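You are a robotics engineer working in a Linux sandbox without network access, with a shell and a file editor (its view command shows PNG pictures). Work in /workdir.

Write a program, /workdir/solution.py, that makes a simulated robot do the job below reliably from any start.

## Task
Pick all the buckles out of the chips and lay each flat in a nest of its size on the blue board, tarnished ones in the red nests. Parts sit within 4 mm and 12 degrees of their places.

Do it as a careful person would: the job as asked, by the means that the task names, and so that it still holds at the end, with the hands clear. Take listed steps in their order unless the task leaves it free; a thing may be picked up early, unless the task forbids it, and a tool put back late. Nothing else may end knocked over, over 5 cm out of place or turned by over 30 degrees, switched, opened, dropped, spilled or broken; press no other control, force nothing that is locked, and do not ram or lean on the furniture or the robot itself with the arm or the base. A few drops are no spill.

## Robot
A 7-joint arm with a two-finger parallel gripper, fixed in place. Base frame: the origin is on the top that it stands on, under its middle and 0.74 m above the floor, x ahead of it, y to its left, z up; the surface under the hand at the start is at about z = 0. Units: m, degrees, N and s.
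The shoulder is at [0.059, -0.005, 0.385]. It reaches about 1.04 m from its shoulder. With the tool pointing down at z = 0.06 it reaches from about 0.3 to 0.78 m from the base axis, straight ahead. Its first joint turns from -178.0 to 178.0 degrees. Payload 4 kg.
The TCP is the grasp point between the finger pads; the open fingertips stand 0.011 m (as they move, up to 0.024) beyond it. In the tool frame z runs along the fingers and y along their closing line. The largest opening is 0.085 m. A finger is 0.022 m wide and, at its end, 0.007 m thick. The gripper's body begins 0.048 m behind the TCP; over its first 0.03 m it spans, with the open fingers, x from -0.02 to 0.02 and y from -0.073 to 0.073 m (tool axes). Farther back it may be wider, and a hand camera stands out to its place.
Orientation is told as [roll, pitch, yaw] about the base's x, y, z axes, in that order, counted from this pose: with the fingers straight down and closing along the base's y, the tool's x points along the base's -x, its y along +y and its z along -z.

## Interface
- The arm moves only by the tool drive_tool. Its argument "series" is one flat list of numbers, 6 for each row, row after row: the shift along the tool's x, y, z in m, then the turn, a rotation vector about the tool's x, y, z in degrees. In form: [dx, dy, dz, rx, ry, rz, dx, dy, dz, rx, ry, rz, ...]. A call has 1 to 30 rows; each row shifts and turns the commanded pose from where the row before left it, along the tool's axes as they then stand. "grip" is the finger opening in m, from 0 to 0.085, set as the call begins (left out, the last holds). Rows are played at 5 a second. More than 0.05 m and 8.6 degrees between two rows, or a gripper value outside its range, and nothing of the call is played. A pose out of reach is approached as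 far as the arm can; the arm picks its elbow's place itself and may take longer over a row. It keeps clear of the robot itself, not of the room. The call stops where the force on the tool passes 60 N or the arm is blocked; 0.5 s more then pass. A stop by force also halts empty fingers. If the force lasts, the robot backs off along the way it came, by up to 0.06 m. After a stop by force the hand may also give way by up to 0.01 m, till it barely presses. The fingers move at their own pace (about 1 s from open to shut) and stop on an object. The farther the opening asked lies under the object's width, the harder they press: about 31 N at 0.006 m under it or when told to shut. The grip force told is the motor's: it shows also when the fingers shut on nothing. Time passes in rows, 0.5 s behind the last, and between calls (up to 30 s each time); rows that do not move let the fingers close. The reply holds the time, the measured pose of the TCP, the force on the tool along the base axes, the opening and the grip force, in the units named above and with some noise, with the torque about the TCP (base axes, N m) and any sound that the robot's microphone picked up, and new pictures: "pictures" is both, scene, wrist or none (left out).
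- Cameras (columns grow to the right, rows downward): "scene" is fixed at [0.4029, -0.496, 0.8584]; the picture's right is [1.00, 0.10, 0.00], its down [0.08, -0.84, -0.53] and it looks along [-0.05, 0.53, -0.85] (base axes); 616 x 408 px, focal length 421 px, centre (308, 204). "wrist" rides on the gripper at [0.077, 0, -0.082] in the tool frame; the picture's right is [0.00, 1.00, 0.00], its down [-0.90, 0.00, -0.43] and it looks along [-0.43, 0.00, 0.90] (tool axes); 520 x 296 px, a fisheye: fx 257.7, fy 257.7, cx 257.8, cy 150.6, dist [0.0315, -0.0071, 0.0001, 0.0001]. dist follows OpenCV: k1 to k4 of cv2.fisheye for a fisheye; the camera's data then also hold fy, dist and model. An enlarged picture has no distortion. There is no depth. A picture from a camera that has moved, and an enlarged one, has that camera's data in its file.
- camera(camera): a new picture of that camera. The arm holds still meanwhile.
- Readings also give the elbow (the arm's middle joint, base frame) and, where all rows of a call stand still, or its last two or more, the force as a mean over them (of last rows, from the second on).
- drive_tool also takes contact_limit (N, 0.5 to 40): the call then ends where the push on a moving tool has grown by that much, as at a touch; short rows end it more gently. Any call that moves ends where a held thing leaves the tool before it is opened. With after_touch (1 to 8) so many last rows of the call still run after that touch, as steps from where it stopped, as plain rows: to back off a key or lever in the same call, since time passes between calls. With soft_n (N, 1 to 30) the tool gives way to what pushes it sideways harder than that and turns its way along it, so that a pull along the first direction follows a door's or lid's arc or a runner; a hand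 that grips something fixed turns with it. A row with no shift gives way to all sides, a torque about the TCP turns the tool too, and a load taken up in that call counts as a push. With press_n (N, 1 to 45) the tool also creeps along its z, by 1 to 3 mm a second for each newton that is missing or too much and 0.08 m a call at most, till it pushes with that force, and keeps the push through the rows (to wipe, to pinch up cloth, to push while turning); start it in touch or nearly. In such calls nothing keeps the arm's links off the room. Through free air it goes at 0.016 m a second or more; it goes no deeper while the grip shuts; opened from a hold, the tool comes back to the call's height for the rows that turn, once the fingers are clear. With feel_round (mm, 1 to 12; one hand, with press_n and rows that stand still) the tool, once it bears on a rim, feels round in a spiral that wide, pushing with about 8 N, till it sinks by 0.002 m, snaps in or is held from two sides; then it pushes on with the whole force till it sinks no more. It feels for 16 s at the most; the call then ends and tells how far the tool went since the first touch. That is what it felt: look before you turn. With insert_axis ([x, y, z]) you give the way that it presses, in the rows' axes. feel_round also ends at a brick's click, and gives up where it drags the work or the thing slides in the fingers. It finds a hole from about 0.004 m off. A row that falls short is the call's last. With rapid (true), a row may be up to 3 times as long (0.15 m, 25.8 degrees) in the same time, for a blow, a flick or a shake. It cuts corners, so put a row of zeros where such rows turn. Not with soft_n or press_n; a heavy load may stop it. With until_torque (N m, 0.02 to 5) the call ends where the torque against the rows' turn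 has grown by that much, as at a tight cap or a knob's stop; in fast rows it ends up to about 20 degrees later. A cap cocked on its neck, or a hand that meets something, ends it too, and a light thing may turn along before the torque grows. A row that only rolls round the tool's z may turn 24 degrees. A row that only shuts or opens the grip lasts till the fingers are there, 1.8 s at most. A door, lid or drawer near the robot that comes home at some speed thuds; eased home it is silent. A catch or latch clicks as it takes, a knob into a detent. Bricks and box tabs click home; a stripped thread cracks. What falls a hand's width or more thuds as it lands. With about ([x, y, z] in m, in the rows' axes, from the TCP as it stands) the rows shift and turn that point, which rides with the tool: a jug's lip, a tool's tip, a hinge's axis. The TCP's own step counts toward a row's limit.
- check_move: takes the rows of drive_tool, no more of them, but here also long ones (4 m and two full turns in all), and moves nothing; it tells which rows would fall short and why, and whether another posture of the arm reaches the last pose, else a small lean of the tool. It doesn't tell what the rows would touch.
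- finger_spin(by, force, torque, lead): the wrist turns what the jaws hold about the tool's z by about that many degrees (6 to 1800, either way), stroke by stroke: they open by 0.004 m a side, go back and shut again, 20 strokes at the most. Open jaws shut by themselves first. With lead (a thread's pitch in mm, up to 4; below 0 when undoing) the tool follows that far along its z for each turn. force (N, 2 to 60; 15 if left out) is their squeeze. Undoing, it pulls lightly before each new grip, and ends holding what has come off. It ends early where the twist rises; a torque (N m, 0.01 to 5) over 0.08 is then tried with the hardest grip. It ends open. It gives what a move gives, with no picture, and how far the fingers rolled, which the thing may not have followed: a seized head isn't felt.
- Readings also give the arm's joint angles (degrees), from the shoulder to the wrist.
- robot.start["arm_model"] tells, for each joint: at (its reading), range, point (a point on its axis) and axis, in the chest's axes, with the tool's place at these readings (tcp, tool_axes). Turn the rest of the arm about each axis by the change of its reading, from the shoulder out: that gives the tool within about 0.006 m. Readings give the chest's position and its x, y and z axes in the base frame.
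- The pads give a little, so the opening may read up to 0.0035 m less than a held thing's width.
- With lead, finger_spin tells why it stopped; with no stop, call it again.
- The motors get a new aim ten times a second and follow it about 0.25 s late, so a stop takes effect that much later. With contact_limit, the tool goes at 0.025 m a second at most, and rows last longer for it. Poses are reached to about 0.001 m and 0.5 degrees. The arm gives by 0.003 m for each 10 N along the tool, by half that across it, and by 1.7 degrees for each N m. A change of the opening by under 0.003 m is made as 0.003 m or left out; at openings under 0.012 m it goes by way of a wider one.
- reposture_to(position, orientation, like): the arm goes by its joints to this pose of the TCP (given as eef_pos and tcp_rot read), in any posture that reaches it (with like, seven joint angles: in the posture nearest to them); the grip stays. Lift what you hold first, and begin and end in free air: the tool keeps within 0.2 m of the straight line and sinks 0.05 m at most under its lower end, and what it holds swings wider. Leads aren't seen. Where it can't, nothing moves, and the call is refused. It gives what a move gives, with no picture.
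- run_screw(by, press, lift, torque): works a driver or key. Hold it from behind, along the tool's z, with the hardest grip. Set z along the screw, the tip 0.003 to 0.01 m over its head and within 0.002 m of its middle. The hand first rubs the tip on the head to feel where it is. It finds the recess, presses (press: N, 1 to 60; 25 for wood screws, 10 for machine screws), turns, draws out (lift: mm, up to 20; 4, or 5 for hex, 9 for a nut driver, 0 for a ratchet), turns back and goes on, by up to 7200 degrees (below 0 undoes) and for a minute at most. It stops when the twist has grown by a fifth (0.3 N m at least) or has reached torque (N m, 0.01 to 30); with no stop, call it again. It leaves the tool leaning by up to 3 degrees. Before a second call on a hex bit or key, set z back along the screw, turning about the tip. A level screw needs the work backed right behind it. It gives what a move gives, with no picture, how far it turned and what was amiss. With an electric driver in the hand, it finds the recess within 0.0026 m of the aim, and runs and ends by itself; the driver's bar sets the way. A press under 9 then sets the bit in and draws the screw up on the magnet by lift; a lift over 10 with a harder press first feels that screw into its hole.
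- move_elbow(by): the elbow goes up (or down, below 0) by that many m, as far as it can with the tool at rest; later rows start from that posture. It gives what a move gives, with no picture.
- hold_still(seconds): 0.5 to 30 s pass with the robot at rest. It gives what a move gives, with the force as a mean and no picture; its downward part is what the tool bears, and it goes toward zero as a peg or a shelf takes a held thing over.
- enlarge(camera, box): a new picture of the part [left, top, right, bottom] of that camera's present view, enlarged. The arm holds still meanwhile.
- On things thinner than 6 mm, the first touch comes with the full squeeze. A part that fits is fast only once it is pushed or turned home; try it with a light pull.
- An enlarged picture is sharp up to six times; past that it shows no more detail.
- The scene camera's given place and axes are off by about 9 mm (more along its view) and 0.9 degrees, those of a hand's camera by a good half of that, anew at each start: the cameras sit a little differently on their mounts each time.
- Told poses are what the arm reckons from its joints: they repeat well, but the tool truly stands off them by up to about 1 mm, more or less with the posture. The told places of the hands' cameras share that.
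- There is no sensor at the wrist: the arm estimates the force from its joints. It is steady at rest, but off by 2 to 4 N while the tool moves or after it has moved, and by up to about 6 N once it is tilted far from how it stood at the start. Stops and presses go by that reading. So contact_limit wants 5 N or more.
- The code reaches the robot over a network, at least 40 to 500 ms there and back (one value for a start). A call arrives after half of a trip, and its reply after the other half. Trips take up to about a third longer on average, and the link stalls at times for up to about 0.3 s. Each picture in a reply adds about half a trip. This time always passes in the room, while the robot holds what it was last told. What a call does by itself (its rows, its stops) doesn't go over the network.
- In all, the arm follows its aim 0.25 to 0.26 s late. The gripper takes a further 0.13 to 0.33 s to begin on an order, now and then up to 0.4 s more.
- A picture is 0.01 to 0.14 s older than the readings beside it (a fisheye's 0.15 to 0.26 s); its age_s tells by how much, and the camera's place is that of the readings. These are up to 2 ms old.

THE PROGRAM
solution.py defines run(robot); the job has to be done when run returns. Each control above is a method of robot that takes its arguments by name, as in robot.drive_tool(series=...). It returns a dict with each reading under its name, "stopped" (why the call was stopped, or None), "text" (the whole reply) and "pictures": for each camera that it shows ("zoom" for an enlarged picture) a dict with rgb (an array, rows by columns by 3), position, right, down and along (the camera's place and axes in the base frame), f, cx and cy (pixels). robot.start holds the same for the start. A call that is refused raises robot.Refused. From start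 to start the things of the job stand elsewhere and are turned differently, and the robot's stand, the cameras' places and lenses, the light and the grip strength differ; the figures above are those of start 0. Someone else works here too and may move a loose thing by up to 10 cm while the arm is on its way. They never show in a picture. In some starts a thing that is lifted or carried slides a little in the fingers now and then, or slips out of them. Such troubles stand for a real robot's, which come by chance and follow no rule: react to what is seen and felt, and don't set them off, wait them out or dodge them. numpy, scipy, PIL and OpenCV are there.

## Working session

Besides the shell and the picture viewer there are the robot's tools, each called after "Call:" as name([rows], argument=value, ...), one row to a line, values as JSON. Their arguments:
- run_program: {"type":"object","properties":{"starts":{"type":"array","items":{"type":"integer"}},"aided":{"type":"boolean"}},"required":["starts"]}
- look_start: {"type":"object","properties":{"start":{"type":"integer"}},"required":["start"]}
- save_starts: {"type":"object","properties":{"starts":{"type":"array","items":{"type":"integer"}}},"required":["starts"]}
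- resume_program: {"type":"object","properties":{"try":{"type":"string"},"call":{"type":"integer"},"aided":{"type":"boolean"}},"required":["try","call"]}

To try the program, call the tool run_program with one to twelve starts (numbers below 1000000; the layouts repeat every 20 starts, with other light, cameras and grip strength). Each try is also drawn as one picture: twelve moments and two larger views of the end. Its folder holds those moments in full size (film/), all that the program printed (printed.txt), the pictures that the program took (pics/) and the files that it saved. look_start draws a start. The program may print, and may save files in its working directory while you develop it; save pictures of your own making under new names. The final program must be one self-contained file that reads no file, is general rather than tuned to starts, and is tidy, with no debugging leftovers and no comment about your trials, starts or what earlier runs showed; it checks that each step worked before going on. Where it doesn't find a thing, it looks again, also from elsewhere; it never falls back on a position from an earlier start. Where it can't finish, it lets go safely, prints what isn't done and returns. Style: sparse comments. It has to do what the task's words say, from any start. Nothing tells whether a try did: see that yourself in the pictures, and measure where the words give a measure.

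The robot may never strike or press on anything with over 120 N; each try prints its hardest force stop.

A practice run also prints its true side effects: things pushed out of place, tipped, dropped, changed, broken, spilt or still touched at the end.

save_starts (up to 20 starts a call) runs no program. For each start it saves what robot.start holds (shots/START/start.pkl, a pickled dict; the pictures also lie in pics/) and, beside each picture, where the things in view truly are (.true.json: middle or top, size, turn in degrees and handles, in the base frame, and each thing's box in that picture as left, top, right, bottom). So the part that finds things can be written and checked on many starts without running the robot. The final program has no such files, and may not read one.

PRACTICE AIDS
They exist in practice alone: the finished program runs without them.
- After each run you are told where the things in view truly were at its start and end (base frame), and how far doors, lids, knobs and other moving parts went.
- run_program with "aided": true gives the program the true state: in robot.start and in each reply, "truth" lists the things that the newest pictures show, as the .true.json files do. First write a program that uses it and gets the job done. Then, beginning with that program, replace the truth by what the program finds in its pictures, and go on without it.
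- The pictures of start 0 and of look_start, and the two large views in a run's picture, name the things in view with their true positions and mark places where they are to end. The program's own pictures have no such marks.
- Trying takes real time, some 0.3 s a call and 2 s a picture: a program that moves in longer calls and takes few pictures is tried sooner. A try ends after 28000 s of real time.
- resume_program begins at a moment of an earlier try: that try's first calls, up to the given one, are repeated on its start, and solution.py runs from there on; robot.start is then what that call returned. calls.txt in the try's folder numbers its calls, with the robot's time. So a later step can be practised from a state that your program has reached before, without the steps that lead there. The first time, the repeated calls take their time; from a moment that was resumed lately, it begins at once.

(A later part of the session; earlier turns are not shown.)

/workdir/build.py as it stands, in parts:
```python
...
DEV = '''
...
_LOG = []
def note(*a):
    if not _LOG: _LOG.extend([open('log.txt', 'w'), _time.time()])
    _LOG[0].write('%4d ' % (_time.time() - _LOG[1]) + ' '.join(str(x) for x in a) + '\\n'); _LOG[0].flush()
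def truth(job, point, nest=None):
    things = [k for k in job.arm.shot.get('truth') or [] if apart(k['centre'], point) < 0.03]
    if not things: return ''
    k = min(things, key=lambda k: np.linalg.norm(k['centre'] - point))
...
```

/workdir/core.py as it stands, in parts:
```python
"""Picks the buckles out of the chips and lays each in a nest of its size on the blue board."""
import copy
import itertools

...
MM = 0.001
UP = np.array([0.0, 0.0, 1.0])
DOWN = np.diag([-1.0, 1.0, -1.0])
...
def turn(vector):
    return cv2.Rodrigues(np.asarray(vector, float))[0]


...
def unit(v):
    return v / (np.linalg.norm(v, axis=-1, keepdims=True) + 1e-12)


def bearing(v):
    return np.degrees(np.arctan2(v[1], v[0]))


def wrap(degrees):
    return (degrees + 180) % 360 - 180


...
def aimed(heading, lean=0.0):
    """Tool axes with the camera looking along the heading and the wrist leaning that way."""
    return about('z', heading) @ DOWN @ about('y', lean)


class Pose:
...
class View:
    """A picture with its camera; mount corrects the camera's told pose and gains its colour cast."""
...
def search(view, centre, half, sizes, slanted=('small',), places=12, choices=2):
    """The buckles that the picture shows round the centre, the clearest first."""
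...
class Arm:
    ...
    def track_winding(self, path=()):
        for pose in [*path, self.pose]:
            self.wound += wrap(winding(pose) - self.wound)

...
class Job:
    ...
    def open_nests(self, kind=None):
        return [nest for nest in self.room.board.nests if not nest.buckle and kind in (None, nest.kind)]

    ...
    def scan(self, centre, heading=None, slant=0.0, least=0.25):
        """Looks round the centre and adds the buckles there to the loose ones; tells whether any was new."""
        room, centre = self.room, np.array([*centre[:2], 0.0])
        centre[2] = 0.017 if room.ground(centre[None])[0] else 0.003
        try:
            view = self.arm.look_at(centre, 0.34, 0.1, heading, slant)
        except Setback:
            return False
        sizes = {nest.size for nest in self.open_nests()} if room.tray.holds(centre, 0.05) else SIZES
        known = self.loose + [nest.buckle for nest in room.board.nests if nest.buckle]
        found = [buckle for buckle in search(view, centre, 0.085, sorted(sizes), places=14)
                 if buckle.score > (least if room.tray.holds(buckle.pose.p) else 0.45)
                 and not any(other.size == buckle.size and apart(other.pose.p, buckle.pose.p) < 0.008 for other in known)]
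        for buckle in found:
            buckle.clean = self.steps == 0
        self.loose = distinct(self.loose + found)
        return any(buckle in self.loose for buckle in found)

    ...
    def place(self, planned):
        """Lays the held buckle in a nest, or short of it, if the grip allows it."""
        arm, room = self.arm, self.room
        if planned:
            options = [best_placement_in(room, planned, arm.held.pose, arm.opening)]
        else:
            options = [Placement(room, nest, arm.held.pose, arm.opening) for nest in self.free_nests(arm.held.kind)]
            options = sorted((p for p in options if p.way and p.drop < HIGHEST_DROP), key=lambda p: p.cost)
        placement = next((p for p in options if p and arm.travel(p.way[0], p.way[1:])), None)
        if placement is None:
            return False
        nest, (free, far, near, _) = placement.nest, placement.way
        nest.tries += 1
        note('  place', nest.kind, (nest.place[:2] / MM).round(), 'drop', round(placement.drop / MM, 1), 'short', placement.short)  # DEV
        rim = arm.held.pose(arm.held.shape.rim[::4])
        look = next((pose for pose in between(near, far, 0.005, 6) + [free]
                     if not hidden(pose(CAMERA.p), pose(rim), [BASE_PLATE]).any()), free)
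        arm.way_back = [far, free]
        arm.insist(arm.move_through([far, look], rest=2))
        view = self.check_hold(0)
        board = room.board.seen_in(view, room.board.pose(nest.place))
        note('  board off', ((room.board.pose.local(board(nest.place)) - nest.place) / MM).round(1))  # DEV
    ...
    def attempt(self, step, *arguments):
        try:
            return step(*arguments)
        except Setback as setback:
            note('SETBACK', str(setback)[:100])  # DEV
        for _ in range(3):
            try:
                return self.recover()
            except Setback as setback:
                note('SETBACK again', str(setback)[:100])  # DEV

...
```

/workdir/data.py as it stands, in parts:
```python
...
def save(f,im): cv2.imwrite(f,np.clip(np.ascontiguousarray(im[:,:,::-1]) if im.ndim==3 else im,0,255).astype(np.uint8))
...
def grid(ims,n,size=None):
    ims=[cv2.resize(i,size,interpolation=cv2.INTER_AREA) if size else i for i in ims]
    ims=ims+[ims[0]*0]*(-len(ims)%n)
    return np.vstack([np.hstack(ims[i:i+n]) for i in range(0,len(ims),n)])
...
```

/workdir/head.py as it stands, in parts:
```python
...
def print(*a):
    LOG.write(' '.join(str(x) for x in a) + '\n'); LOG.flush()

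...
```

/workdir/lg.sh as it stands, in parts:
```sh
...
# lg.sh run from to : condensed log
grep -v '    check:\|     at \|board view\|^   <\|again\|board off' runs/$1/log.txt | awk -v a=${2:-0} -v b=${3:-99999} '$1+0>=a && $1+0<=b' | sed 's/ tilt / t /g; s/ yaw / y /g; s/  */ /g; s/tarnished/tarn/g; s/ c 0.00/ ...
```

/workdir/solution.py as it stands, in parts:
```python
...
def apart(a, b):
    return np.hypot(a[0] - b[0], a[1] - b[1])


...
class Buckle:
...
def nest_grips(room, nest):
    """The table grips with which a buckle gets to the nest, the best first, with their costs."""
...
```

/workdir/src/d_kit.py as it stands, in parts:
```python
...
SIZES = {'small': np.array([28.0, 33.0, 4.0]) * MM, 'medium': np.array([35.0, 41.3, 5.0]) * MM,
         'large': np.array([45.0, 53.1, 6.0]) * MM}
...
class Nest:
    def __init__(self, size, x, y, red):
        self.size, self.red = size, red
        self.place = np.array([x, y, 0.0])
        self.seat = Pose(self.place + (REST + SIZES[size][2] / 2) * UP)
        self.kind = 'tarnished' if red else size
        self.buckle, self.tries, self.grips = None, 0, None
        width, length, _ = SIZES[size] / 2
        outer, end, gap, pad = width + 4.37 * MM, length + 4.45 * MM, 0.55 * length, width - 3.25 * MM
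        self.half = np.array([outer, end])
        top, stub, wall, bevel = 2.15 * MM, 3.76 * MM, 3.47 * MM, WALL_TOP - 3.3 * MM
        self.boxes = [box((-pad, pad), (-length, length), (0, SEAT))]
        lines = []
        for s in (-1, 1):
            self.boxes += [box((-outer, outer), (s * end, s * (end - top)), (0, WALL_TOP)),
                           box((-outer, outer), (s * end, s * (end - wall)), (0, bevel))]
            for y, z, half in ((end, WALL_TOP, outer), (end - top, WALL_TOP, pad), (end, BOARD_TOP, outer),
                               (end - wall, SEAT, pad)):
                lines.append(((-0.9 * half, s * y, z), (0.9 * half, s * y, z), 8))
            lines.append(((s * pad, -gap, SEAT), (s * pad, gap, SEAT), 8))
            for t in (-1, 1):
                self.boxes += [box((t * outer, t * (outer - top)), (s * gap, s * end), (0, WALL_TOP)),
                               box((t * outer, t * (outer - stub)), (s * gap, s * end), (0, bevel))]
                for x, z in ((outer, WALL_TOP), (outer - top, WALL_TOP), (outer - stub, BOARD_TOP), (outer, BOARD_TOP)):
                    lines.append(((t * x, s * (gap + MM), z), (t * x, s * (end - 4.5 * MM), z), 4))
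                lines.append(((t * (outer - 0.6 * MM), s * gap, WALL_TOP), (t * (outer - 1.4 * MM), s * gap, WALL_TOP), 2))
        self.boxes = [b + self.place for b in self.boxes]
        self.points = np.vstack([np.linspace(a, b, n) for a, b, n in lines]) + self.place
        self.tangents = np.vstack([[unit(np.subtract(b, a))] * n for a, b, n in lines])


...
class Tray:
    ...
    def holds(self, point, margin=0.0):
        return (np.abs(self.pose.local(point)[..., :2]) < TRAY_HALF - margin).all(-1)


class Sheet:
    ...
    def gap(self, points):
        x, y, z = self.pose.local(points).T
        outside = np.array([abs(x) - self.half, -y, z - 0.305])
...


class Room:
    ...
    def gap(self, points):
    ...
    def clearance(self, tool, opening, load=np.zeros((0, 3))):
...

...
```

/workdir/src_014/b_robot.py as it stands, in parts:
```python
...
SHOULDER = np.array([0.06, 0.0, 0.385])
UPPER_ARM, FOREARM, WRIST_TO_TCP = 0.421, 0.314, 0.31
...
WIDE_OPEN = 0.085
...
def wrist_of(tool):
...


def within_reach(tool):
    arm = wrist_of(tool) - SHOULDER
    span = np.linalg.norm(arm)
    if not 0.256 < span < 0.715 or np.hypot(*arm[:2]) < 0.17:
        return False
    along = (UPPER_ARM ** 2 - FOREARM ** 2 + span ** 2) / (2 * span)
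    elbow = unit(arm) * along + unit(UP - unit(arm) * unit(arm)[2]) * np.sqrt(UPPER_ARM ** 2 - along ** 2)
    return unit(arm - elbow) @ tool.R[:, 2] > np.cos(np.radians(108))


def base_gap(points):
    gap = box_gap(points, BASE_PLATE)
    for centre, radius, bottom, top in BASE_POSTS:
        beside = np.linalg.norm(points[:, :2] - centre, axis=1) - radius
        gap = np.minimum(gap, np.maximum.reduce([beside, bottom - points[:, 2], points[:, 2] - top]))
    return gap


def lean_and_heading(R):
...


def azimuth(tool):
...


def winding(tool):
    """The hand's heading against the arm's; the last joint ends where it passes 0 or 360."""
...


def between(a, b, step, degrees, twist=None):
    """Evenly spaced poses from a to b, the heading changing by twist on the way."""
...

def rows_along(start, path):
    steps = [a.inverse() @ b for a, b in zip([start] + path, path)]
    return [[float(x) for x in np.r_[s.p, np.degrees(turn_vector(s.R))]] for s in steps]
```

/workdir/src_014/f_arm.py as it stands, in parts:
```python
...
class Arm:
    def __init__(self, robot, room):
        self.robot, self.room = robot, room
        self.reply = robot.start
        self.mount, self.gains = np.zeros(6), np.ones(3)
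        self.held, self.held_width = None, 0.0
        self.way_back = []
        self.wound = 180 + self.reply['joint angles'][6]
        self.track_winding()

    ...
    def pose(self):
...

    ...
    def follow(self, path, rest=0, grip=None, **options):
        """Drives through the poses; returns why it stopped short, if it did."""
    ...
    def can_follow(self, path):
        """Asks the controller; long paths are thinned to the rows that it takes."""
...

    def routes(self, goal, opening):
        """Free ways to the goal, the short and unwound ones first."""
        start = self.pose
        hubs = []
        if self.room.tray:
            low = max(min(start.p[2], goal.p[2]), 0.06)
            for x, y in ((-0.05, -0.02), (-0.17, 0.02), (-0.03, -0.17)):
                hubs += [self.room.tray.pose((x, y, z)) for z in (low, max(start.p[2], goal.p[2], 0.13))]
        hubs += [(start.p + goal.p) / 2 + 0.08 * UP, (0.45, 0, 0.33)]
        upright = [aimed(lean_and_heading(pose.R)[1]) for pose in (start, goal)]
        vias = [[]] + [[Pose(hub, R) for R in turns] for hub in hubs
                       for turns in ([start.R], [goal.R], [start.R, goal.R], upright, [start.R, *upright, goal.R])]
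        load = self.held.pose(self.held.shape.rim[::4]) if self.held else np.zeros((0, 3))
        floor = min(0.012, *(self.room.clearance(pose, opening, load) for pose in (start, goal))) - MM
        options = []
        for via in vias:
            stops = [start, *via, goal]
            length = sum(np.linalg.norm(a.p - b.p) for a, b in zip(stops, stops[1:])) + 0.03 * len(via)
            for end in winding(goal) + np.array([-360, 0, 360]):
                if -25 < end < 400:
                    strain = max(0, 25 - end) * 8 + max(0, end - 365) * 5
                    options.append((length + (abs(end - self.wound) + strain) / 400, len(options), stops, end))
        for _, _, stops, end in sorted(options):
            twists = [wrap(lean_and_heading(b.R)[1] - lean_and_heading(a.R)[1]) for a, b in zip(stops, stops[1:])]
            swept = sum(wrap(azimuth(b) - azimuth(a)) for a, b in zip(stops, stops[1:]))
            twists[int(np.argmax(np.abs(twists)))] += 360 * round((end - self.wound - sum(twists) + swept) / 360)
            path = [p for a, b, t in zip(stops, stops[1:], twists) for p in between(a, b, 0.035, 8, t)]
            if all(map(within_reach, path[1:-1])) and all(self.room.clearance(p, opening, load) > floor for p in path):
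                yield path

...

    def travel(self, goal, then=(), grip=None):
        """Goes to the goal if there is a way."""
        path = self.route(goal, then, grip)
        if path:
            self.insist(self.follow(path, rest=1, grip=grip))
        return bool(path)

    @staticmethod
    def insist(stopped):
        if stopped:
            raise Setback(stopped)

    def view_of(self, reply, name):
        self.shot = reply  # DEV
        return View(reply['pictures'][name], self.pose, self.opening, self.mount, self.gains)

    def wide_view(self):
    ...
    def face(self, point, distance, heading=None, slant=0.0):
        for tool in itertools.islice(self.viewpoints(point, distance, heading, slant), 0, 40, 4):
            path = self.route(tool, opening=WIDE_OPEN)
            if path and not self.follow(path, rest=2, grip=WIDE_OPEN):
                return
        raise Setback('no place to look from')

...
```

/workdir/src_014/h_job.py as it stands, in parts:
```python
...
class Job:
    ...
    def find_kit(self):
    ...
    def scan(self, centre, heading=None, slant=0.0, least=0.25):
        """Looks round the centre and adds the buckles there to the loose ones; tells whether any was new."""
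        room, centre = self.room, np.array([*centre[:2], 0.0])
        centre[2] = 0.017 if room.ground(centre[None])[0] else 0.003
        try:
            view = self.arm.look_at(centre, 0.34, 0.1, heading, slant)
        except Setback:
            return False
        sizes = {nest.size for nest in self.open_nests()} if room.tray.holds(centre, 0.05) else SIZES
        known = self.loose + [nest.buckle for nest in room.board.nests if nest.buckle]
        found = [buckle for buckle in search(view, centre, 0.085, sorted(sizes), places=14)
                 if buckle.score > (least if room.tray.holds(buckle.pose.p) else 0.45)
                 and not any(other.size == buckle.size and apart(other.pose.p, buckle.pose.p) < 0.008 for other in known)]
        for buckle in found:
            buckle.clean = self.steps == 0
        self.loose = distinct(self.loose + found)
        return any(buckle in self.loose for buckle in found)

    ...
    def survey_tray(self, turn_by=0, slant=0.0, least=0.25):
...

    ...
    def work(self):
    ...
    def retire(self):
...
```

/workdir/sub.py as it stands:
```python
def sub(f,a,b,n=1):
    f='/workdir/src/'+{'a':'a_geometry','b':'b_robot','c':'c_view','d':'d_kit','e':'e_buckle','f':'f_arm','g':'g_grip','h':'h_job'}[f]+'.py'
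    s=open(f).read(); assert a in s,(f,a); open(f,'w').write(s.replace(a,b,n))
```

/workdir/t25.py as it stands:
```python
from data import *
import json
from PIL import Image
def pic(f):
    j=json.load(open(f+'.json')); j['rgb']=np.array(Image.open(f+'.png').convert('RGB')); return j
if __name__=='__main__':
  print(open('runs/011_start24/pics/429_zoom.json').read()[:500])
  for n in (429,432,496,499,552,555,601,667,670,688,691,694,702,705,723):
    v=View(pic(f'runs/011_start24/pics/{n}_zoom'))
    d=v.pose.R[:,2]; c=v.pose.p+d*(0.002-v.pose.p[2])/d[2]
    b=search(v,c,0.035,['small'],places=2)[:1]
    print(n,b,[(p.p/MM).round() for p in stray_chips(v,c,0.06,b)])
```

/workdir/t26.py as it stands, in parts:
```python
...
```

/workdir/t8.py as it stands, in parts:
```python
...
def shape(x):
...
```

```bash
cd /workdir && python3 - <<'E'
from sub import sub
s=open('src/b_robot.py').read()
a=s.index("def within_reach(tool):"); b=s.index("def base_gap(points):")
s=s[:a]+'''def high_elbow(tool):
    """The highest place of the elbow, from the shoulder."""
    arm = wrist_of(tool) - SHOULDER
    span = np.linalg.norm(arm)
    along = min((UPPER_ARM ** 2 - FOREARM ** 2 + span ** 2) / (2 * span), UPPER_ARM)
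    return unit(arm) * along + unit(UP - arm * arm[2] / span ** 2) * np.sqrt(UPPER_ARM ** 2 - along ** 2)


def within_reach(tool):
    """Whether the arm gets there without folding its wrist too far or tipping back over its shoulder."""
    arm, elbow = wrist_of(tool) - SHOULDER, high_elbow(tool)
    return (0.256 < np.linalg.norm(arm) < 0.715 and np.hypot(*arm[:2]) > 0.17 and elbow[:2] @ unit(arm[:2]) > 0.06
            and unit(arm - elbow) @ tool.R[:, 2] > np.cos(np.radians(108)))


'''+s[b:]
a=s.index("def rows_along(")
s=s[:a]+'''def way_between(a, b, step=0.035, degrees=8):
    """The poses from one stop to another, each given as a pose and its winding."""
    return between(a[0], b[0], step, degrees, b[1] - a[1] + wrap(azimuth(b[0]) - azimuth(a[0])))


def stops_between(a, b, count, spread, random):
    """Stops drawn round the way from a to b, the smallest detours first."""
    leans, stops = [lean_and_heading(stop[0].R)[0] for stop in (a, b)], []
    for share in random.uniform(-0.3, 1.3, count):
        along, leaning, wound = np.clip(share + random.normal(0, (0, 0.3, 0.3)), 0, 1)
        place = a[0].p + along * (b[0].p - a[0].p) + spread * (random.normal(size=3) + 0.7 * UP)
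        lean = turn((leans[0] + leaning * (leans[1] - leans[0])) * min(random.uniform(0, 1.5), 1))
        wound = a[1] + wound * (b[1] - a[1])
        stops.append((Pose(place, lean @ aimed(wound + azimuth(Pose(place, lean @ DOWN)))), wound))
    return sorted(stops, key=lambda stop: effort(a, stop) + effort(stop, b))


def effort(a, b):
    return np.linalg.norm(np.r_[a[0].p - b[0].p, 0.3 * (a[0].R[:, 2] - b[0].R[:, 2]), (a[1] - b[1]) / 500])


'''+s[a:]
open('src/b_robot.py','w').write(s)

s=open('src/f_arm.py').read()
a=s.index("    def routes(self, goal, opening):"); b=s.index("    @staticmethod\n    def insist")
s=s[:a]+'''    def routes(self, goal, end, opening):
        """Free ways to the goal that end with this winding: straight, or through stops that grow from both ends."""
        load = self.held.pose(self.held.shape.rim[::4]) if self.held else np.zeros((0, 3))
        first, last = (self.pose, self.wound), (goal, end)
        margins = [(pose.p, self.room.clearance(pose, opening, load) - MM) for pose in (self.pose, goal)]

        def free(pose):
            margin = min(0.012, *(gap + 0.1 * np.linalg.norm(pose.p - place) for place, gap in margins))
            return within_reach(pose) and self.room.clearance(pose, opening, load) > margin

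        def linked(a, b):
            poses = way_between(a, b, 0.018, 4)[:-1]
            return all(map(free, poses[2::4] + poses[::4] + poses[1::2]))

        def reaching(tree, stop):
            near = tree[:1] + sorted(tree[1:], key=lambda branch: effort(branch[-1], stop))[:2]
            return next((branch for branch in near if linked(branch[-1], stop)), None)

        if linked(first, last):
            yield way_between(first, last)
        heads, tails = [[first]], [[last]]
        for spread in (0.02, 0.04, 0.06, 0.09, 0.12):
            for stop in filter(lambda stop: free(stop[0]), stops_between(first, last, 40, spread, self.random)):
                head, tail = reaching(heads, stop), reaching(tails, stop)
                if head and tail:
                    stops = [*head, stop, *tail[::-1]]
                    yield [pose for a, b in zip(stops, stops[1:]) for pose in way_between(a, b)]
                elif head or tail:
                    (heads if head else tails).append([*(head or tail), stop])

    def route(self, goal, then=(), opening=None):
        """A way to the goal from which the arm can go on through the further poses, or None."""
        onward = [p for a, b in zip([goal, *then], then) for p in between(a, b, 0.03, 8)]
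        ends = [end for end in winding(goal) + np.array([-360, 0, 360]) if -25 < end < 400]
        for end in sorted(ends, key=lambda end: abs(end - self.wound) + 8 * max(0, 25 - end) + 5 * max(0, end - 365)):
            for path in itertools.islice(self.routes(goal, end, self.opening if opening is None else opening), 2):
                if self.can_follow(path + onward):
                    return path
        return None

    def drive(self, path, rest, grip):
        """Follows a route in stages and lifts the elbow where it sags, so that the forearm keeps off the card."""
        sheet = self.room.sheet
        while path:
            close = sheet.gap(np.array([wrist_of(pose) for pose in path[:12]])) < 0.1 if sheet else [False]
            count = max(3, np.argmax(close)) if any(close) else 12
            stopped = self.follow(path[:count], rest * (count >= len(path)), grip)
            if stopped:
                return stopped
            path, grip = path[count:], None
            sag = (SHOULDER + high_elbow(self.pose))[2] - self.reply['elbow'][2]
            if sag > (0.02 if any(close) else 0.18):
                with contextlib.suppress(self.robot.Refused):
                    self.reply = self.robot.move_elbow(by=float(min(sag, 0.3)))
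                note('    elbow', round(sag, 3), 'to', round((SHOULDER + high_elbow(self.pose))[2] - self.reply['elbow'][2], 3), np.round(self.reply['joint angles']).astype(int), self.reply['t'], self.reply['stopped'])  # DEV
        return None

    def travel(self, goal, then=(), grip=None):
        """Goes to the goal if there is a way."""
        path = self.route(goal, then, grip)
        if path:
            self.insist(self.drive(path, 1, grip))
        return bool(path)

'''+s[b:]
s=s.replace("if path and not self.follow(path, rest=2, grip=WIDE_OPEN):","if path and not self.drive(path, 2, WIDE_OPEN):")
s=s.replace("        self.way_back = []\n        self.wound","        self.way_back = []\n        self.random = np.random.default_rng(0)\n        self.wound")
open('src/f_arm.py','w').write(s)
sub('a',"import copy\n","import contextlib\nimport copy\n")
E
python3 build.py core; sed -i 's/^t=time.time(); print(len.*/for k in range(6):\n    t=time.time(); x=next(a.routes(p.way[0],351.04,0.0281),None); print(x and len(x),time.time()-t)/' t26.py; python3 t26.py | tail -8; grep -B3 'no place to look' runs/014_start23/log.txt | grep -v '^--' | cut -c1-170 | head -24
```

```text
[array([-0.023,  0.256,  0.075]), array([-0.023,  0.256,  0.065]), array([-0.023,  0.221,  0.046]), array([-0.023,  0.221,  0.046])] 351.04141297390356 [-0.02287702  0.52993215  0.22074365]
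57 1.5144710540771484
48 1.3233745098114014
48 1.3328869342803955
56 3.9616799354553223
52 1.7817656993865967
45 2.0191664695739746
0.009745526546889705
 493     at [0.1484 0.4639 0.2439] [0.0, 15.3, -85.7] h 198 q [  31   51  -77  110 -115  -56  140] F [2.1, -0.3, 0.2] w 0.0853 0.0 
 497     at [0.2292 0.4587 0.2114] [-0.2, 35.3, -86.1] h 217 q [ 13  53 -69 125 -76 -28 122] F [1.1, 1.9, -0.8] w 0.0853 0.1 
 500 HANDLE <small [179.8 630.2  -1.9] yaw -11.5 tilt 28.0 s 0.74 c 0.00 b 0.01> open 10
 500 SETBACK no place to look from
 500 HANDLE <small [179.8 630.2  -1.9] yaw -11.5 tilt 28.0 s 0.74 c 0.00 b 0.01> open 10
 501 SETBACK no place to look from
 501 HANDLE <small [179.8 630.2  -1.9] yaw -11.5 tilt 28.0 s 0.74 c 0.00 b 0.01> open 10
 501 SETBACK no place to look from
 501 HANDLE <small [179.8 630.2  -1.9] yaw -11.5 tilt 28.0 s 0.74 c 0.00 b 0.01> open 10
 502 SETBACK no place to look from
 502 HANDLE <small [179.8 630.2  -1.9] yaw -11.5 tilt 28.0 s 0.74 c 0.00 b 0.01> open 10
 502 SETBACK no place to look from
 502 HANDLE <small [179.8 630.2  -1.9] yaw -11.5 tilt 28.0 s 0.74 c 0.00 b 0.01> open 10
 503 SETBACK no place to look from
 503 HANDLE <small [138.1 638.7   1.9] yaw -10.9 tilt 28.4 s 0.66 c 0.00 b 0.01> open 10
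 504 SETBACK no place to look from
 504 HANDLE <small [138.1 638.7   1.9] yaw -10.9 tilt 28.4 s 0.66 c 0.00 b 0.01> open 10
 504 SETBACK no place to look from
 504 HANDLE <small [138.1 638.7   1.9] yaw -10.9 tilt 28.4 s 0.66 c 0.00 b 0.01> open 10
 505 SETBACK no place to look from
 505 HANDLE <small [138.1 638.7   1.9] yaw -10.9 tilt 28.4 s 0.66 c 0.00 b 0.01> open 10
 505 SETBACK no place to look from
 505 HANDLE <small [138.1 638.7   1.9] yaw -10.9 tilt 28.4 s 0.66 c 0.00 b 0.01> open 10
 506 SETBACK no place to look from
```

```bash
cd /workdir && awk '$1+0>=405 && $1+0<=497' runs/014_start23/log.txt | grep -v 'check:\|board off' | sed 's/ F \[.*\] w/ w/; s/  */ /g; s/ tilt / t /g; s/ yaw / y /g' | cut -c1-165 | tail -42; grep -n 'left the tool' runs/014_start23/log.txt | grep '  at' | cut -c1-12 | tr '\n' ' '
```

```text
 409 seen <medium [329.8 176. 22.9] y -108.9 t 1.5 s 0.77 c 0.00 b -0.02> | true medi [329. 176. 22.] y -109.0 t 1
 427 at [0.3294 0.1764 0.079 ] [-0.5, 0.2, 160.9] h 128 q [ 2 52 -43 130 -100 -33 50] w 0.0652 0.1 
 427 grip <grip h 270 lean 2 along 0.0 sink 2.5 bite 4.4 span 21.0> for None
 428 again <medium [329.7 175.6 22.7] y -109.0 t 0.9 s 0.83 c 0.00 b -0.01>
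 430 at [0.33 0.1749 0.0551] [0.0, -0.4, 161.3] h 129 q [ 4 55 -40 129 -95 -32 47] w 0.0412 0.1 
 430 at [0.3305 0.1754 0.0563] [-0.5, 0.2, 161.3] h 128 q [ 4 55 -40 130 -93 -32 45] w 0.0412 0.1 
 431 at [0.3305 0.1756 0.0562] [0.0, 0.2, 160.8] h 128 q [ 5 55 -40 130 -94 -32 46] w 0.0412 0.1 
 432 at [0.3302 0.1744 0.0553] [-0.5, -0.3, 161.3] h 129 q [ 4 55 -40 130 -94 -31 46] w 0.0412 0.1 
 434 at [0.3299 0.1761 0.0437] [0.0, 0.1, 161.3] h 128 q [ 6 57 -38 129 -91 -32 43] w 0.0412 0.1 
 436 at [0.3299 0.1761 0.0438] [0.0, 0.1, 161.3] h 128 q [ 6 57 -38 129 -91 -32 43] w 0.0349 36.2 
 436 closed 34.9 of 34.9 high -0.0
 438 at [0.3299 0.1753 0.0783] [-0.1, -0.3, 160.8] h 128 q [ 2 52 -43 130 -102 -33 52] w 0.0349 35.7 
 439 held <medium [329.3 175.1 57.6] y -109.3 t 0.1 s 0.67 c 0.00 b -0.02> was 0.37 change [ 0.4 -0.3 0.2] [ 2. -0.4 0. ] | true medi [329. 176. 57.] y -109.0 t 0
 446 at [0.0619 0.2558 0.1316] [0.1, 0.2, -142.5] h 128 q [ 48 48 -61 140 -103 -42 46] w 0.0272 0.1 stopped in row 14: the held thing left the tool; the commanded po
 446 SETBACK stopped in row 14: the held thing left the tool; the commanded pose is now the measured one
 448 at [0.0546 0.2503 0.2634] [0.0, 5.4, -142.4] h 121 q [ 29 31 -92 133 -135 -57 68] w 0.0848 0.1 
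 453 at [0.0955 0.2982 0.2581] [0.0, 15.5, -142.4] h 121 q [ 36 28 -81 133 -123 -55 64] w 0.0848 0.0 
 456 HANDLE <medium [ 66.9 368.9 24.9] y 149.0 t 2.4 s 0.73 c 0.00 b -0.02> open 10
 458 at [0.0265 0.3374 0.0757] [-0.1, 15.5, -142.4] h 109 q [ 75 58 -49 133 -83 -54 17] w 0.0848 0.0 
 459 seen <medium [ 67.2 369. 27.3] y 149.0 t 0.5 s 0.86 c 0.00 b -0.02> | true medi [ 67. 369. 27.] y 149.0 t 0
 462 at [0.0667 0.3692 0.0841] [-0.1, -0.2, -121.2] h 150 q [ 50 63 -60 120 -102 -52 80] w 0.0648 0.1 
 462 grip <grip h 90 lean -1 along 0.0 sink 2.5 bite 4.4 span 21.0> for None
 463 again <medium [ 67.7 368.4 27.3] y 149.1 t 0.7 s 0.84 c 0.00 b -0.02>
 464 at [0.0674 0.3677 0.0595] [-0.1, 0.3, -120.8] h 150 q [ 52 66 -57 121 -97 -50 76] w 0.0407 0.1 
 465 at [0.0681 0.3687 0.0608] [0.0, -0.2, -121.3] h 150 q [ 51 66 -58 120 -98 -51 77] w 0.0407 0.1 
 466 at [0.0674 0.3677 0.0605] [-0.6, 0.2, -120.8] h 151 q [ 51 65 -57 121 -97 -50 76] w 0.0407 0.0 
 466 at [0.0684 0.3685 0.0601] [0.0, -0.2, -120.8] h 151 q [ 51 66 -57 120 -98 -51 78] w 0.0407 0.0 
 468 at [0.0676 0.3673 0.0481] [-0.1, 0.2, -121.3] h 150 q [ 52 67 -56 121 -95 -50 74] w 0.0407 0.0 
 470 at [0.0677 0.3674 0.0483] [-0.1, 0.2, -121.4] h 150 q [ 52 67 -56 121 -95 -50 74] w 0.0349 36.3 
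 470 closed 34.9 of 34.9 high 0.0
 472 at [0.0671 0.369 0.0831] [-0.2, 0.2, -120.9] h 150 q [ 50 63 -60 121 -102 -52 79] w 0.0244 0.1 stopped in row 3: the held thing left the tool; the commanded pos
 472 SETBACK stopped in row 3: the held thing left the tool; the commanded pose is now the measured one
 472 at [0.0671 0.369 0.0831] [-0.2, 0.1, -120.8] h 150 q [ 50 63 -60 121 -102 -52 79] w 0.0276 0.0 
 474 at [0.0295 0.3322 0.2583] [0.2, 15.3, -135.7] h 116 q [ 53 34 -77 126 -122 -61 60] w 0.0853 0.1 
 479 at [0.1054 0.4081 0.2442] [0.1, 15.6, -135.7] h 132 q [ 45 41 -72 118 -115 -61 74] w 0.0853 0.1 
 481 HANDLE <small [144.7 515.3 5.8] y -19.5 t 59.7 s 0.63 c 0.00 b 0.04> open 10
 485 at [0.1435 0.4388 0.1357] [-0.1, 25.7, -91.0] h 194 q [ 34 59 -63 130 -67 -44 93] w 0.0853 0.1 
 486 seen <small [143.6 511.6 0.8] y -4.2 t 40.4 s 0.39 c 0.00 b 0.04> 
 489 at [0.1499 0.44 0.136 ] [0.1, 25.7, -86.0] h 202 q [ 31 58 -62 129 -68 -40 102] w 0.0853 0.0 
 490 seen <small [141. 510.4 4.7] y -9.1 t 43.4 s 0.33 c 0.00 b 0.04> 
 493 at [0.1484 0.4639 0.2439] [0.0, 15.3, -85.7] h 198 q [ 31 51 -77 110 -115 -56 140] w 0.0853 0.0 
 497 at [0.2292 0.4587 0.2114] [-0.2, 35.3, -86.1] h 217 q [ 13 53 -69 125 -76 -28 122] w 0.0853 0.1 
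282: 446     299: 472     418: 621     501: 791     971:1524     992:1558     1063:1653    
```

```bash
cd /workdir && awk '$1+0>=560' runs/014_start23/log.txt | grep 'HANDLE\|SETBACK\|  place \|set down\|shove\|survey\|held <' | grep -v 'no place to look\|HANDLE <[a-z]* \[ *[0-9.]* *[56][0-9][0-9]\.' | sed 's/ tilt / t /g; s/ yaw / y /g; s/  */ /g; s/tarnished/tarn/g; s/ c 0.00//g; s/ b -\?0.0[0-2]//g; s/held <[^>]*> was/held/; s/stopped in row/row/; s/| true.*//' | cut -c1-80 | awk '$1+0<1000 || ($1+0>1480 && $1+0<1700)' | grep -v 'set down excess 0\|change \[ *-\?0[^ ]* *-\?[01][^ ]* *-\?[01][^ ]* *\]' | head -70; tail -1 runs/014_start23/log.txt | cut -c1-20
```

```text
 582 held 0.19 change [-1. -0.3 1.6] [1.4 1.7 0.2] 
 589 place medium [108. 16.] drop 7.7 short 0.0
 593 held 0.1 change [ 1.2 -0.1 -2.4] [-2.7 -1.5 -0. ] 
 602 HANDLE <medium [193.6 282.6 20.5] y 0.2 t 0.0 s 0.84> open 10
 604 HANDLE <small [333.3 303.8 15.3] y 81.4 t 1.7 s 0.93> open 9
 621 SETBACK row 1: the held thing left the tool; the commanded pose is now the 
 632 HANDLE <small [328. 363.3 15.8] y -55.7 t 2.9 s 0.91> open 9
 663 held 0.04 change [ 0.2 -0.7 -3.3] [-17.7 -1.9 -2.6] 
 711 HANDLE <small [416.2 -2.8 2. ] y -165.0 t 0.0 s 0.83> open 9
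 736 place small [108. -42.] drop 0.4 short 0.0
 750 HANDLE <small [193.8 224.5 20. ] y 0.2 t 0.0 s 0.90> open 9
 758 HANDLE <small [493. 307.8 15.5] y 117.0 t 3.2 s 0.90> open 8
 791 SETBACK row 4: the held thing left the tool; the commanded pose is now the 
 884 place small [-108. -42.] drop 0.4 short 0.0
 900 HANDLE <small [-22.8 223.8 20. ] y 0.2 t 0.0 s 0.87> open 8
 909 HANDLE <small [493. 236.4 15.9] y 157.2 t 1.5 s 0.84> open 7
 968 held -0.24 change [-1.2 -0.5 0.1] [ 0.6 -1. 0.1] 
 977 place small [-36. -42.] drop 0.4 short 0.0
 981 held 0.06 change [ 1. 0.8 -0.4] [-1.9 1.1 0.1] 
 991 HANDLE <small [ 49.4 224. 20. ] y 0.2 t 0.0 s 0.84> open 7
1484 HANDLE <tarn [498.7 367.2 16.6] y 27.3 t 1.7 s 0.61 b 0.11> open 5
1524 SETBACK row 19: the held thing left the tool; the commanded pose is now the
1533 HANDLE <tarn [492.9 107.5 1.4] y 138.2 t 9.0 s 0.58 b 0.10> open 5
1558 SETBACK row 5: the held thing left the tool; the commanded pose is now the 
1585 set down excess 68 flat lean -116
1589 HANDLE <tarn [416.2 -2.8 2. ] y -15.0 t 0.0 s 0.62 b 0.12> open 5
1601 HANDLE <tarn [451.8 -45.5 1.7] y -61.9 t 2.8 s 0.54 b 0.10> open 5
1628 set down excess 70 flat lean -118
1653 SETBACK row 10: the held thing left the tool; the commanded pose is now the
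1677 held 0.26 change [-1.4 -0.1 -0.3] [ 1.2 -0.3 -0.1] 
1684 place tarn [108. -94.] drop 0.4 short 0.0
1687 held 0.41 change [1.4 0. 0.5] [-0.9 0.1 0.2] 
2637     at [0.4567 
```

```bash
cd /workdir && python3 - <<'E'
from sub import sub
sub('f',"""    @staticmethod
    def insist""",'''    def straighten(self):
        """Takes the plain posture again, high over the tray, once the wrist or the shoulder has flipped over."""
        joints = self.reply['joint angles']
        if joints[1] > 0 and abs(joints[2]) < 110 and abs(joints[4]) < 90:
            return
        place, heading = self.room.tray.pose((0, -0.03, 0.27)), lean_and_heading(self.pose.R)[1]
        if any(self.travel(Pose(place, aimed(heading + turn_by))) for turn_by in (0, 90, -90)):
            side = float(bearing(place - SHOULDER))
            with contextlib.suppress(self.robot.Refused):
                self.reply = self.robot.reposture_to(position=place.tolist(), orientation=[0, 0, wrap(side + 180)],
                                                     like=[side, 20, 0, 110, 0, 50, 0])
                self.wound = 180
            self.track_winding()
        note('STRAIGHTEN', np.round(joints), np.round(self.reply['joint angles']), self.reply['stopped'])  # DEV

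    @staticmethod
    def insist''')
sub('h',"""        try:
            return step(*arguments)""","""        try:
            self.arm.straighten()
            return step(*arguments)""")
sub('h',"""        sizes = {nest.size for nest in self.open_nests()} if room.tray.holds(centre, 0.05) else SIZES
        known = self.loose + [nest.buckle for nest in room.board.nests if nest.buckle]
        found = [buckle for buckle in search(view, centre, 0.085, sorted(sizes), places=14)
                 if buckle.score > (least if room.tray.holds(buckle.pose.p) else 0.45)
""","""        sizes = {nest.size for nest in self.open_nests()}
        known = self.loose + [nest.buckle for nest in room.board.nests if nest.buckle]
        found = [buckle for buckle in search(view, centre, 0.085, sorted(sizes), places=14)
                 if buckle.score > (least if room.tray.holds(buckle.pose.p) else 0.45)
                 and room.sheet.gap(np.linspace(buckle.pose.p, view.pose.p)).min() > 0.004
""")
sub('h',"""        if planned:
            options = [best""","""        if planned:
            planned.tries += 1
            options = [best""")
sub('h',"""        nest.tries += 1
        note('  place'""","""        nest.tries += not planned
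        note('  place'""")
s=open('build.py').read()
s=s.replace("_LOG[0].flush()\n","_LOG[0].flush()\n    if _time.time() - _LOG[1] > LIMIT: raise RuntimeError('time limit')\nLIMIT = 3600\n")
open('build.py','w').write(s)
E
python3 build.py core; ls runs/014_start23/pics | sed -n '1,400p' | awk -F_ '$1>255 && $1<330' | grep png | tr '\n' ' '; grep -n enlarge runs/014_start23/calls.txt | awk '$2>470 && $2<580' | cut -d: -f2 | tr '\n' ';'
```

```text
276_zoom.png 284_zoom.png 290_zoom.png 293_zoom.png 296_zoom.png 299_zoom.png 311_zoom.png 314_zoom.png 299 471.2 s enlarge;302 475.5 s enlarge;305 480.1 s enlarge;308 484.4 s enlarge;326 499.7 s enlarge;329 503.2 s enlarge;337 515.0 s enlarge;341 524.1 s enlarge;351 538.1 s enlarge;354 541.4 s enlarge;357 546.1 s enlarge;368 564.1 s enlarge;371 569.9 s enlarge;
```

```bash
cd /workdir && cat > t30.py <<'E'
from t25 import *
import time
ims=[]
for f in sorted(glob.glob('runs/014_start23/pics/*_zoom.png')):
    j=json.load(open(f[:-4]+'.json'))
    p=np.array(j['position']); 
    if p[2]>0.3 and p[0]<0.25 and p[1]>0.2 and int(f.split('/')[-1].split('_')[0])>100:
        v=View(pic(f[:-4]),mount=np.r_[np.array([-1.03,1.47,-6.5])*MM,np.radians([-0.17,0.11,0])]); d=v.pose.R[:,2]; c=v.pose.p+d*(0.017-v.pose.p[2])/d[2]
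        if c[1]>0.43: continue
        print(f[-12:],c.round(3))
        for sizes in (['medium','small'],['small']):
            t=time.time(); print('   ',[str(b).split(' c ')[0] for b in search(v,c,0.085,sizes,places=14) if b.score>0.3][:5])
        ims.append(v.rgb)
        if len(ims)>3: break
save('v/a.png',grid(ims,4,(330,330)))
E
python3 t30.py | sed 's/ tilt / t /g; s/ yaw / y /g; s/  */ /g'
```

```text
290_zoom.png [0.01 0.216 0.017]
 ['<medium [ 49.5 281.8 18.4] y -0.0 t 3.3 s 0.96']
 ['<small [ 52.7 276.4 16.4] y 2.2 t 30.5 s 0.41']
293_zoom.png [0.087 0.292 0.017]
 ['<medium [122.4 282.4 19.2] y 1.2 t 1.0 s 0.95', '<medium [ 49.5 281.8 18.4] y 0.2 t 4.2 s 0.74', '<medium [ 67. 368.9 24.9] y 149.0 t 2.5 s 0.73']
 ['<small [ 52.6 288.1 17.4] y -3.5 t 27.0 s 0.47', '<small [120.5 288.5 17.6] y 0.1 t 26.3 s 0.46', '<small [126.8 262. 16.5] y -177.5 t 10.3 s 0.43']
311_zoom.png [0.022 0.324 0.017]
 ['<medium [ 50.2 281.8 19.9] y 0.2 t 0.3 s 0.96', '<medium [ 61.5 363.2 25.9] y 174.0 t 5.7 s 0.77', '<medium [ 49.9 256.2 13.7] y 179.5 t 1.9 s 0.47', '<medium [-19.4 326.7 16.1] y 179.6 t 13.1 s 0.36', '<small [-19.3 352.9 16.7] y 175.8 t 43.0 s 0.34']
 ['<small [ 59.6 367. 12.8] y 177.0 t 39.1 s 0.55', '<small [ 49. 274.7 14.7] y -0.6 t 43.7 s 0.49', '<small [-19.3 352.9 16.7] y 175.8 t 43.0 s 0.34']
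314_zoom.png [0.101 0.403 0.017]
 ['<small [116.8 350.8 16.2] y -179.7 t 30.1 s 0.47', '<small [145.6 479.9 18. ] y 160.4 t 38.6 s 0.37', '<medium [128.5 323.4 15.2] y -176.6 t 5.8 s 0.35', '<small [ 98.5 481.4 19.1] y 165.5 t 30.6 s 0.35', '<small [ 52.3 483.3 16. ] y 177.6 t 53.0 s 0.31']
 ['<small [116.8 350.8 16.2] y -179.7 t 30.1 s 0.47', '<small [145.6 479.9 18. ] y 160.4 t 38.6 s 0.37', '<small [ 98.5 481.4 19.1] y 165.5 t 30.6 s 0.35', '<small [130.6 323.8 15.3] y -173.0 t 21.6 s 0.34', '<small [ 52.3 483.3 16. ] y 177.6 t 53.0 s 0.31']
```

View /workdir/v/a.png

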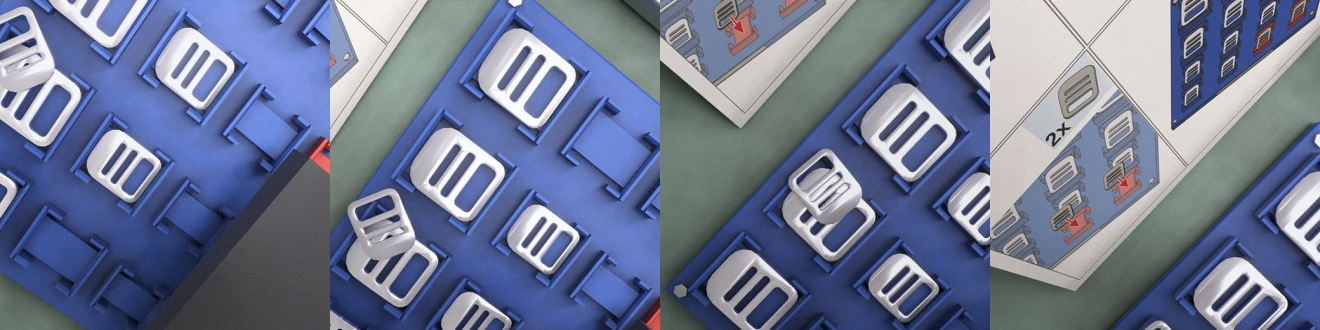

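```bash
cd /workdir && python3 - <<'E'
from sub import sub
s=open('src/h_job.py').read()
a=s.index("        sizes = {nest.size for nest in self.open_nests()}\n"); b=s.index("        for buckle in found:\n            buckle.clean")
s=s[:a]+'''        seated = [nest.buckle for nest in room.board.nests if nest.buckle]

        def is_new(buckle):
            place = buckle.pose.p
            needed = least if room.tray.holds(place) else 0.42 + 0.16 * any(apart(b.pose.p, place) < 0.04 for b in seated)
            return (buckle.score > needed and room.sheet.gap(np.linspace(place, view.pose.p)).min() > 0.004
                    and not any(b.size == buckle.size and apart(b.pose.p, place) < 0.008 for b in self.loose + seated))

        sizes = sorted({nest.size for nest in self.open_nests()})
        found = list(filter(is_new, search(view, centre, 0.085, sizes, places=14)))
'''+s[b:]
open('src/h_job.py','w').write(s)
E
cat > x_hard.py <<'E'
LIMIT = 1900
def run(robot):
    job = Job(robot); job.find_kit(); room = job.room
    hard = [i for i in range(8) if nest_grips(room, room.board.nests[i]) and room.board.nests[i].grips[0][0] > 5]
    keep = set(hard) | {i + 4 for i in hard if i < 4 and room.board.nests[i].grips[0][0] > 10}
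    note('KEEP', keep)
    for i, nest in enumerate(room.board.nests):
        if i not in keep: nest.buckle = Buckle(nest.size, room.board.pose @ nest.seat)
    job.survey_tray()
    job.loose = [b for b in job.loose if b.score > 0.4 and job.open_nests(b.kind)]
    job.work()
    job.retire()
    print('open', [room.board.nests.index(n) for n in job.open_nests()])
E
python3 build.py x_hard.py && python3 -c "import ast;ast.parse(open('solution.py').read())"
```

```text
(no output)
```

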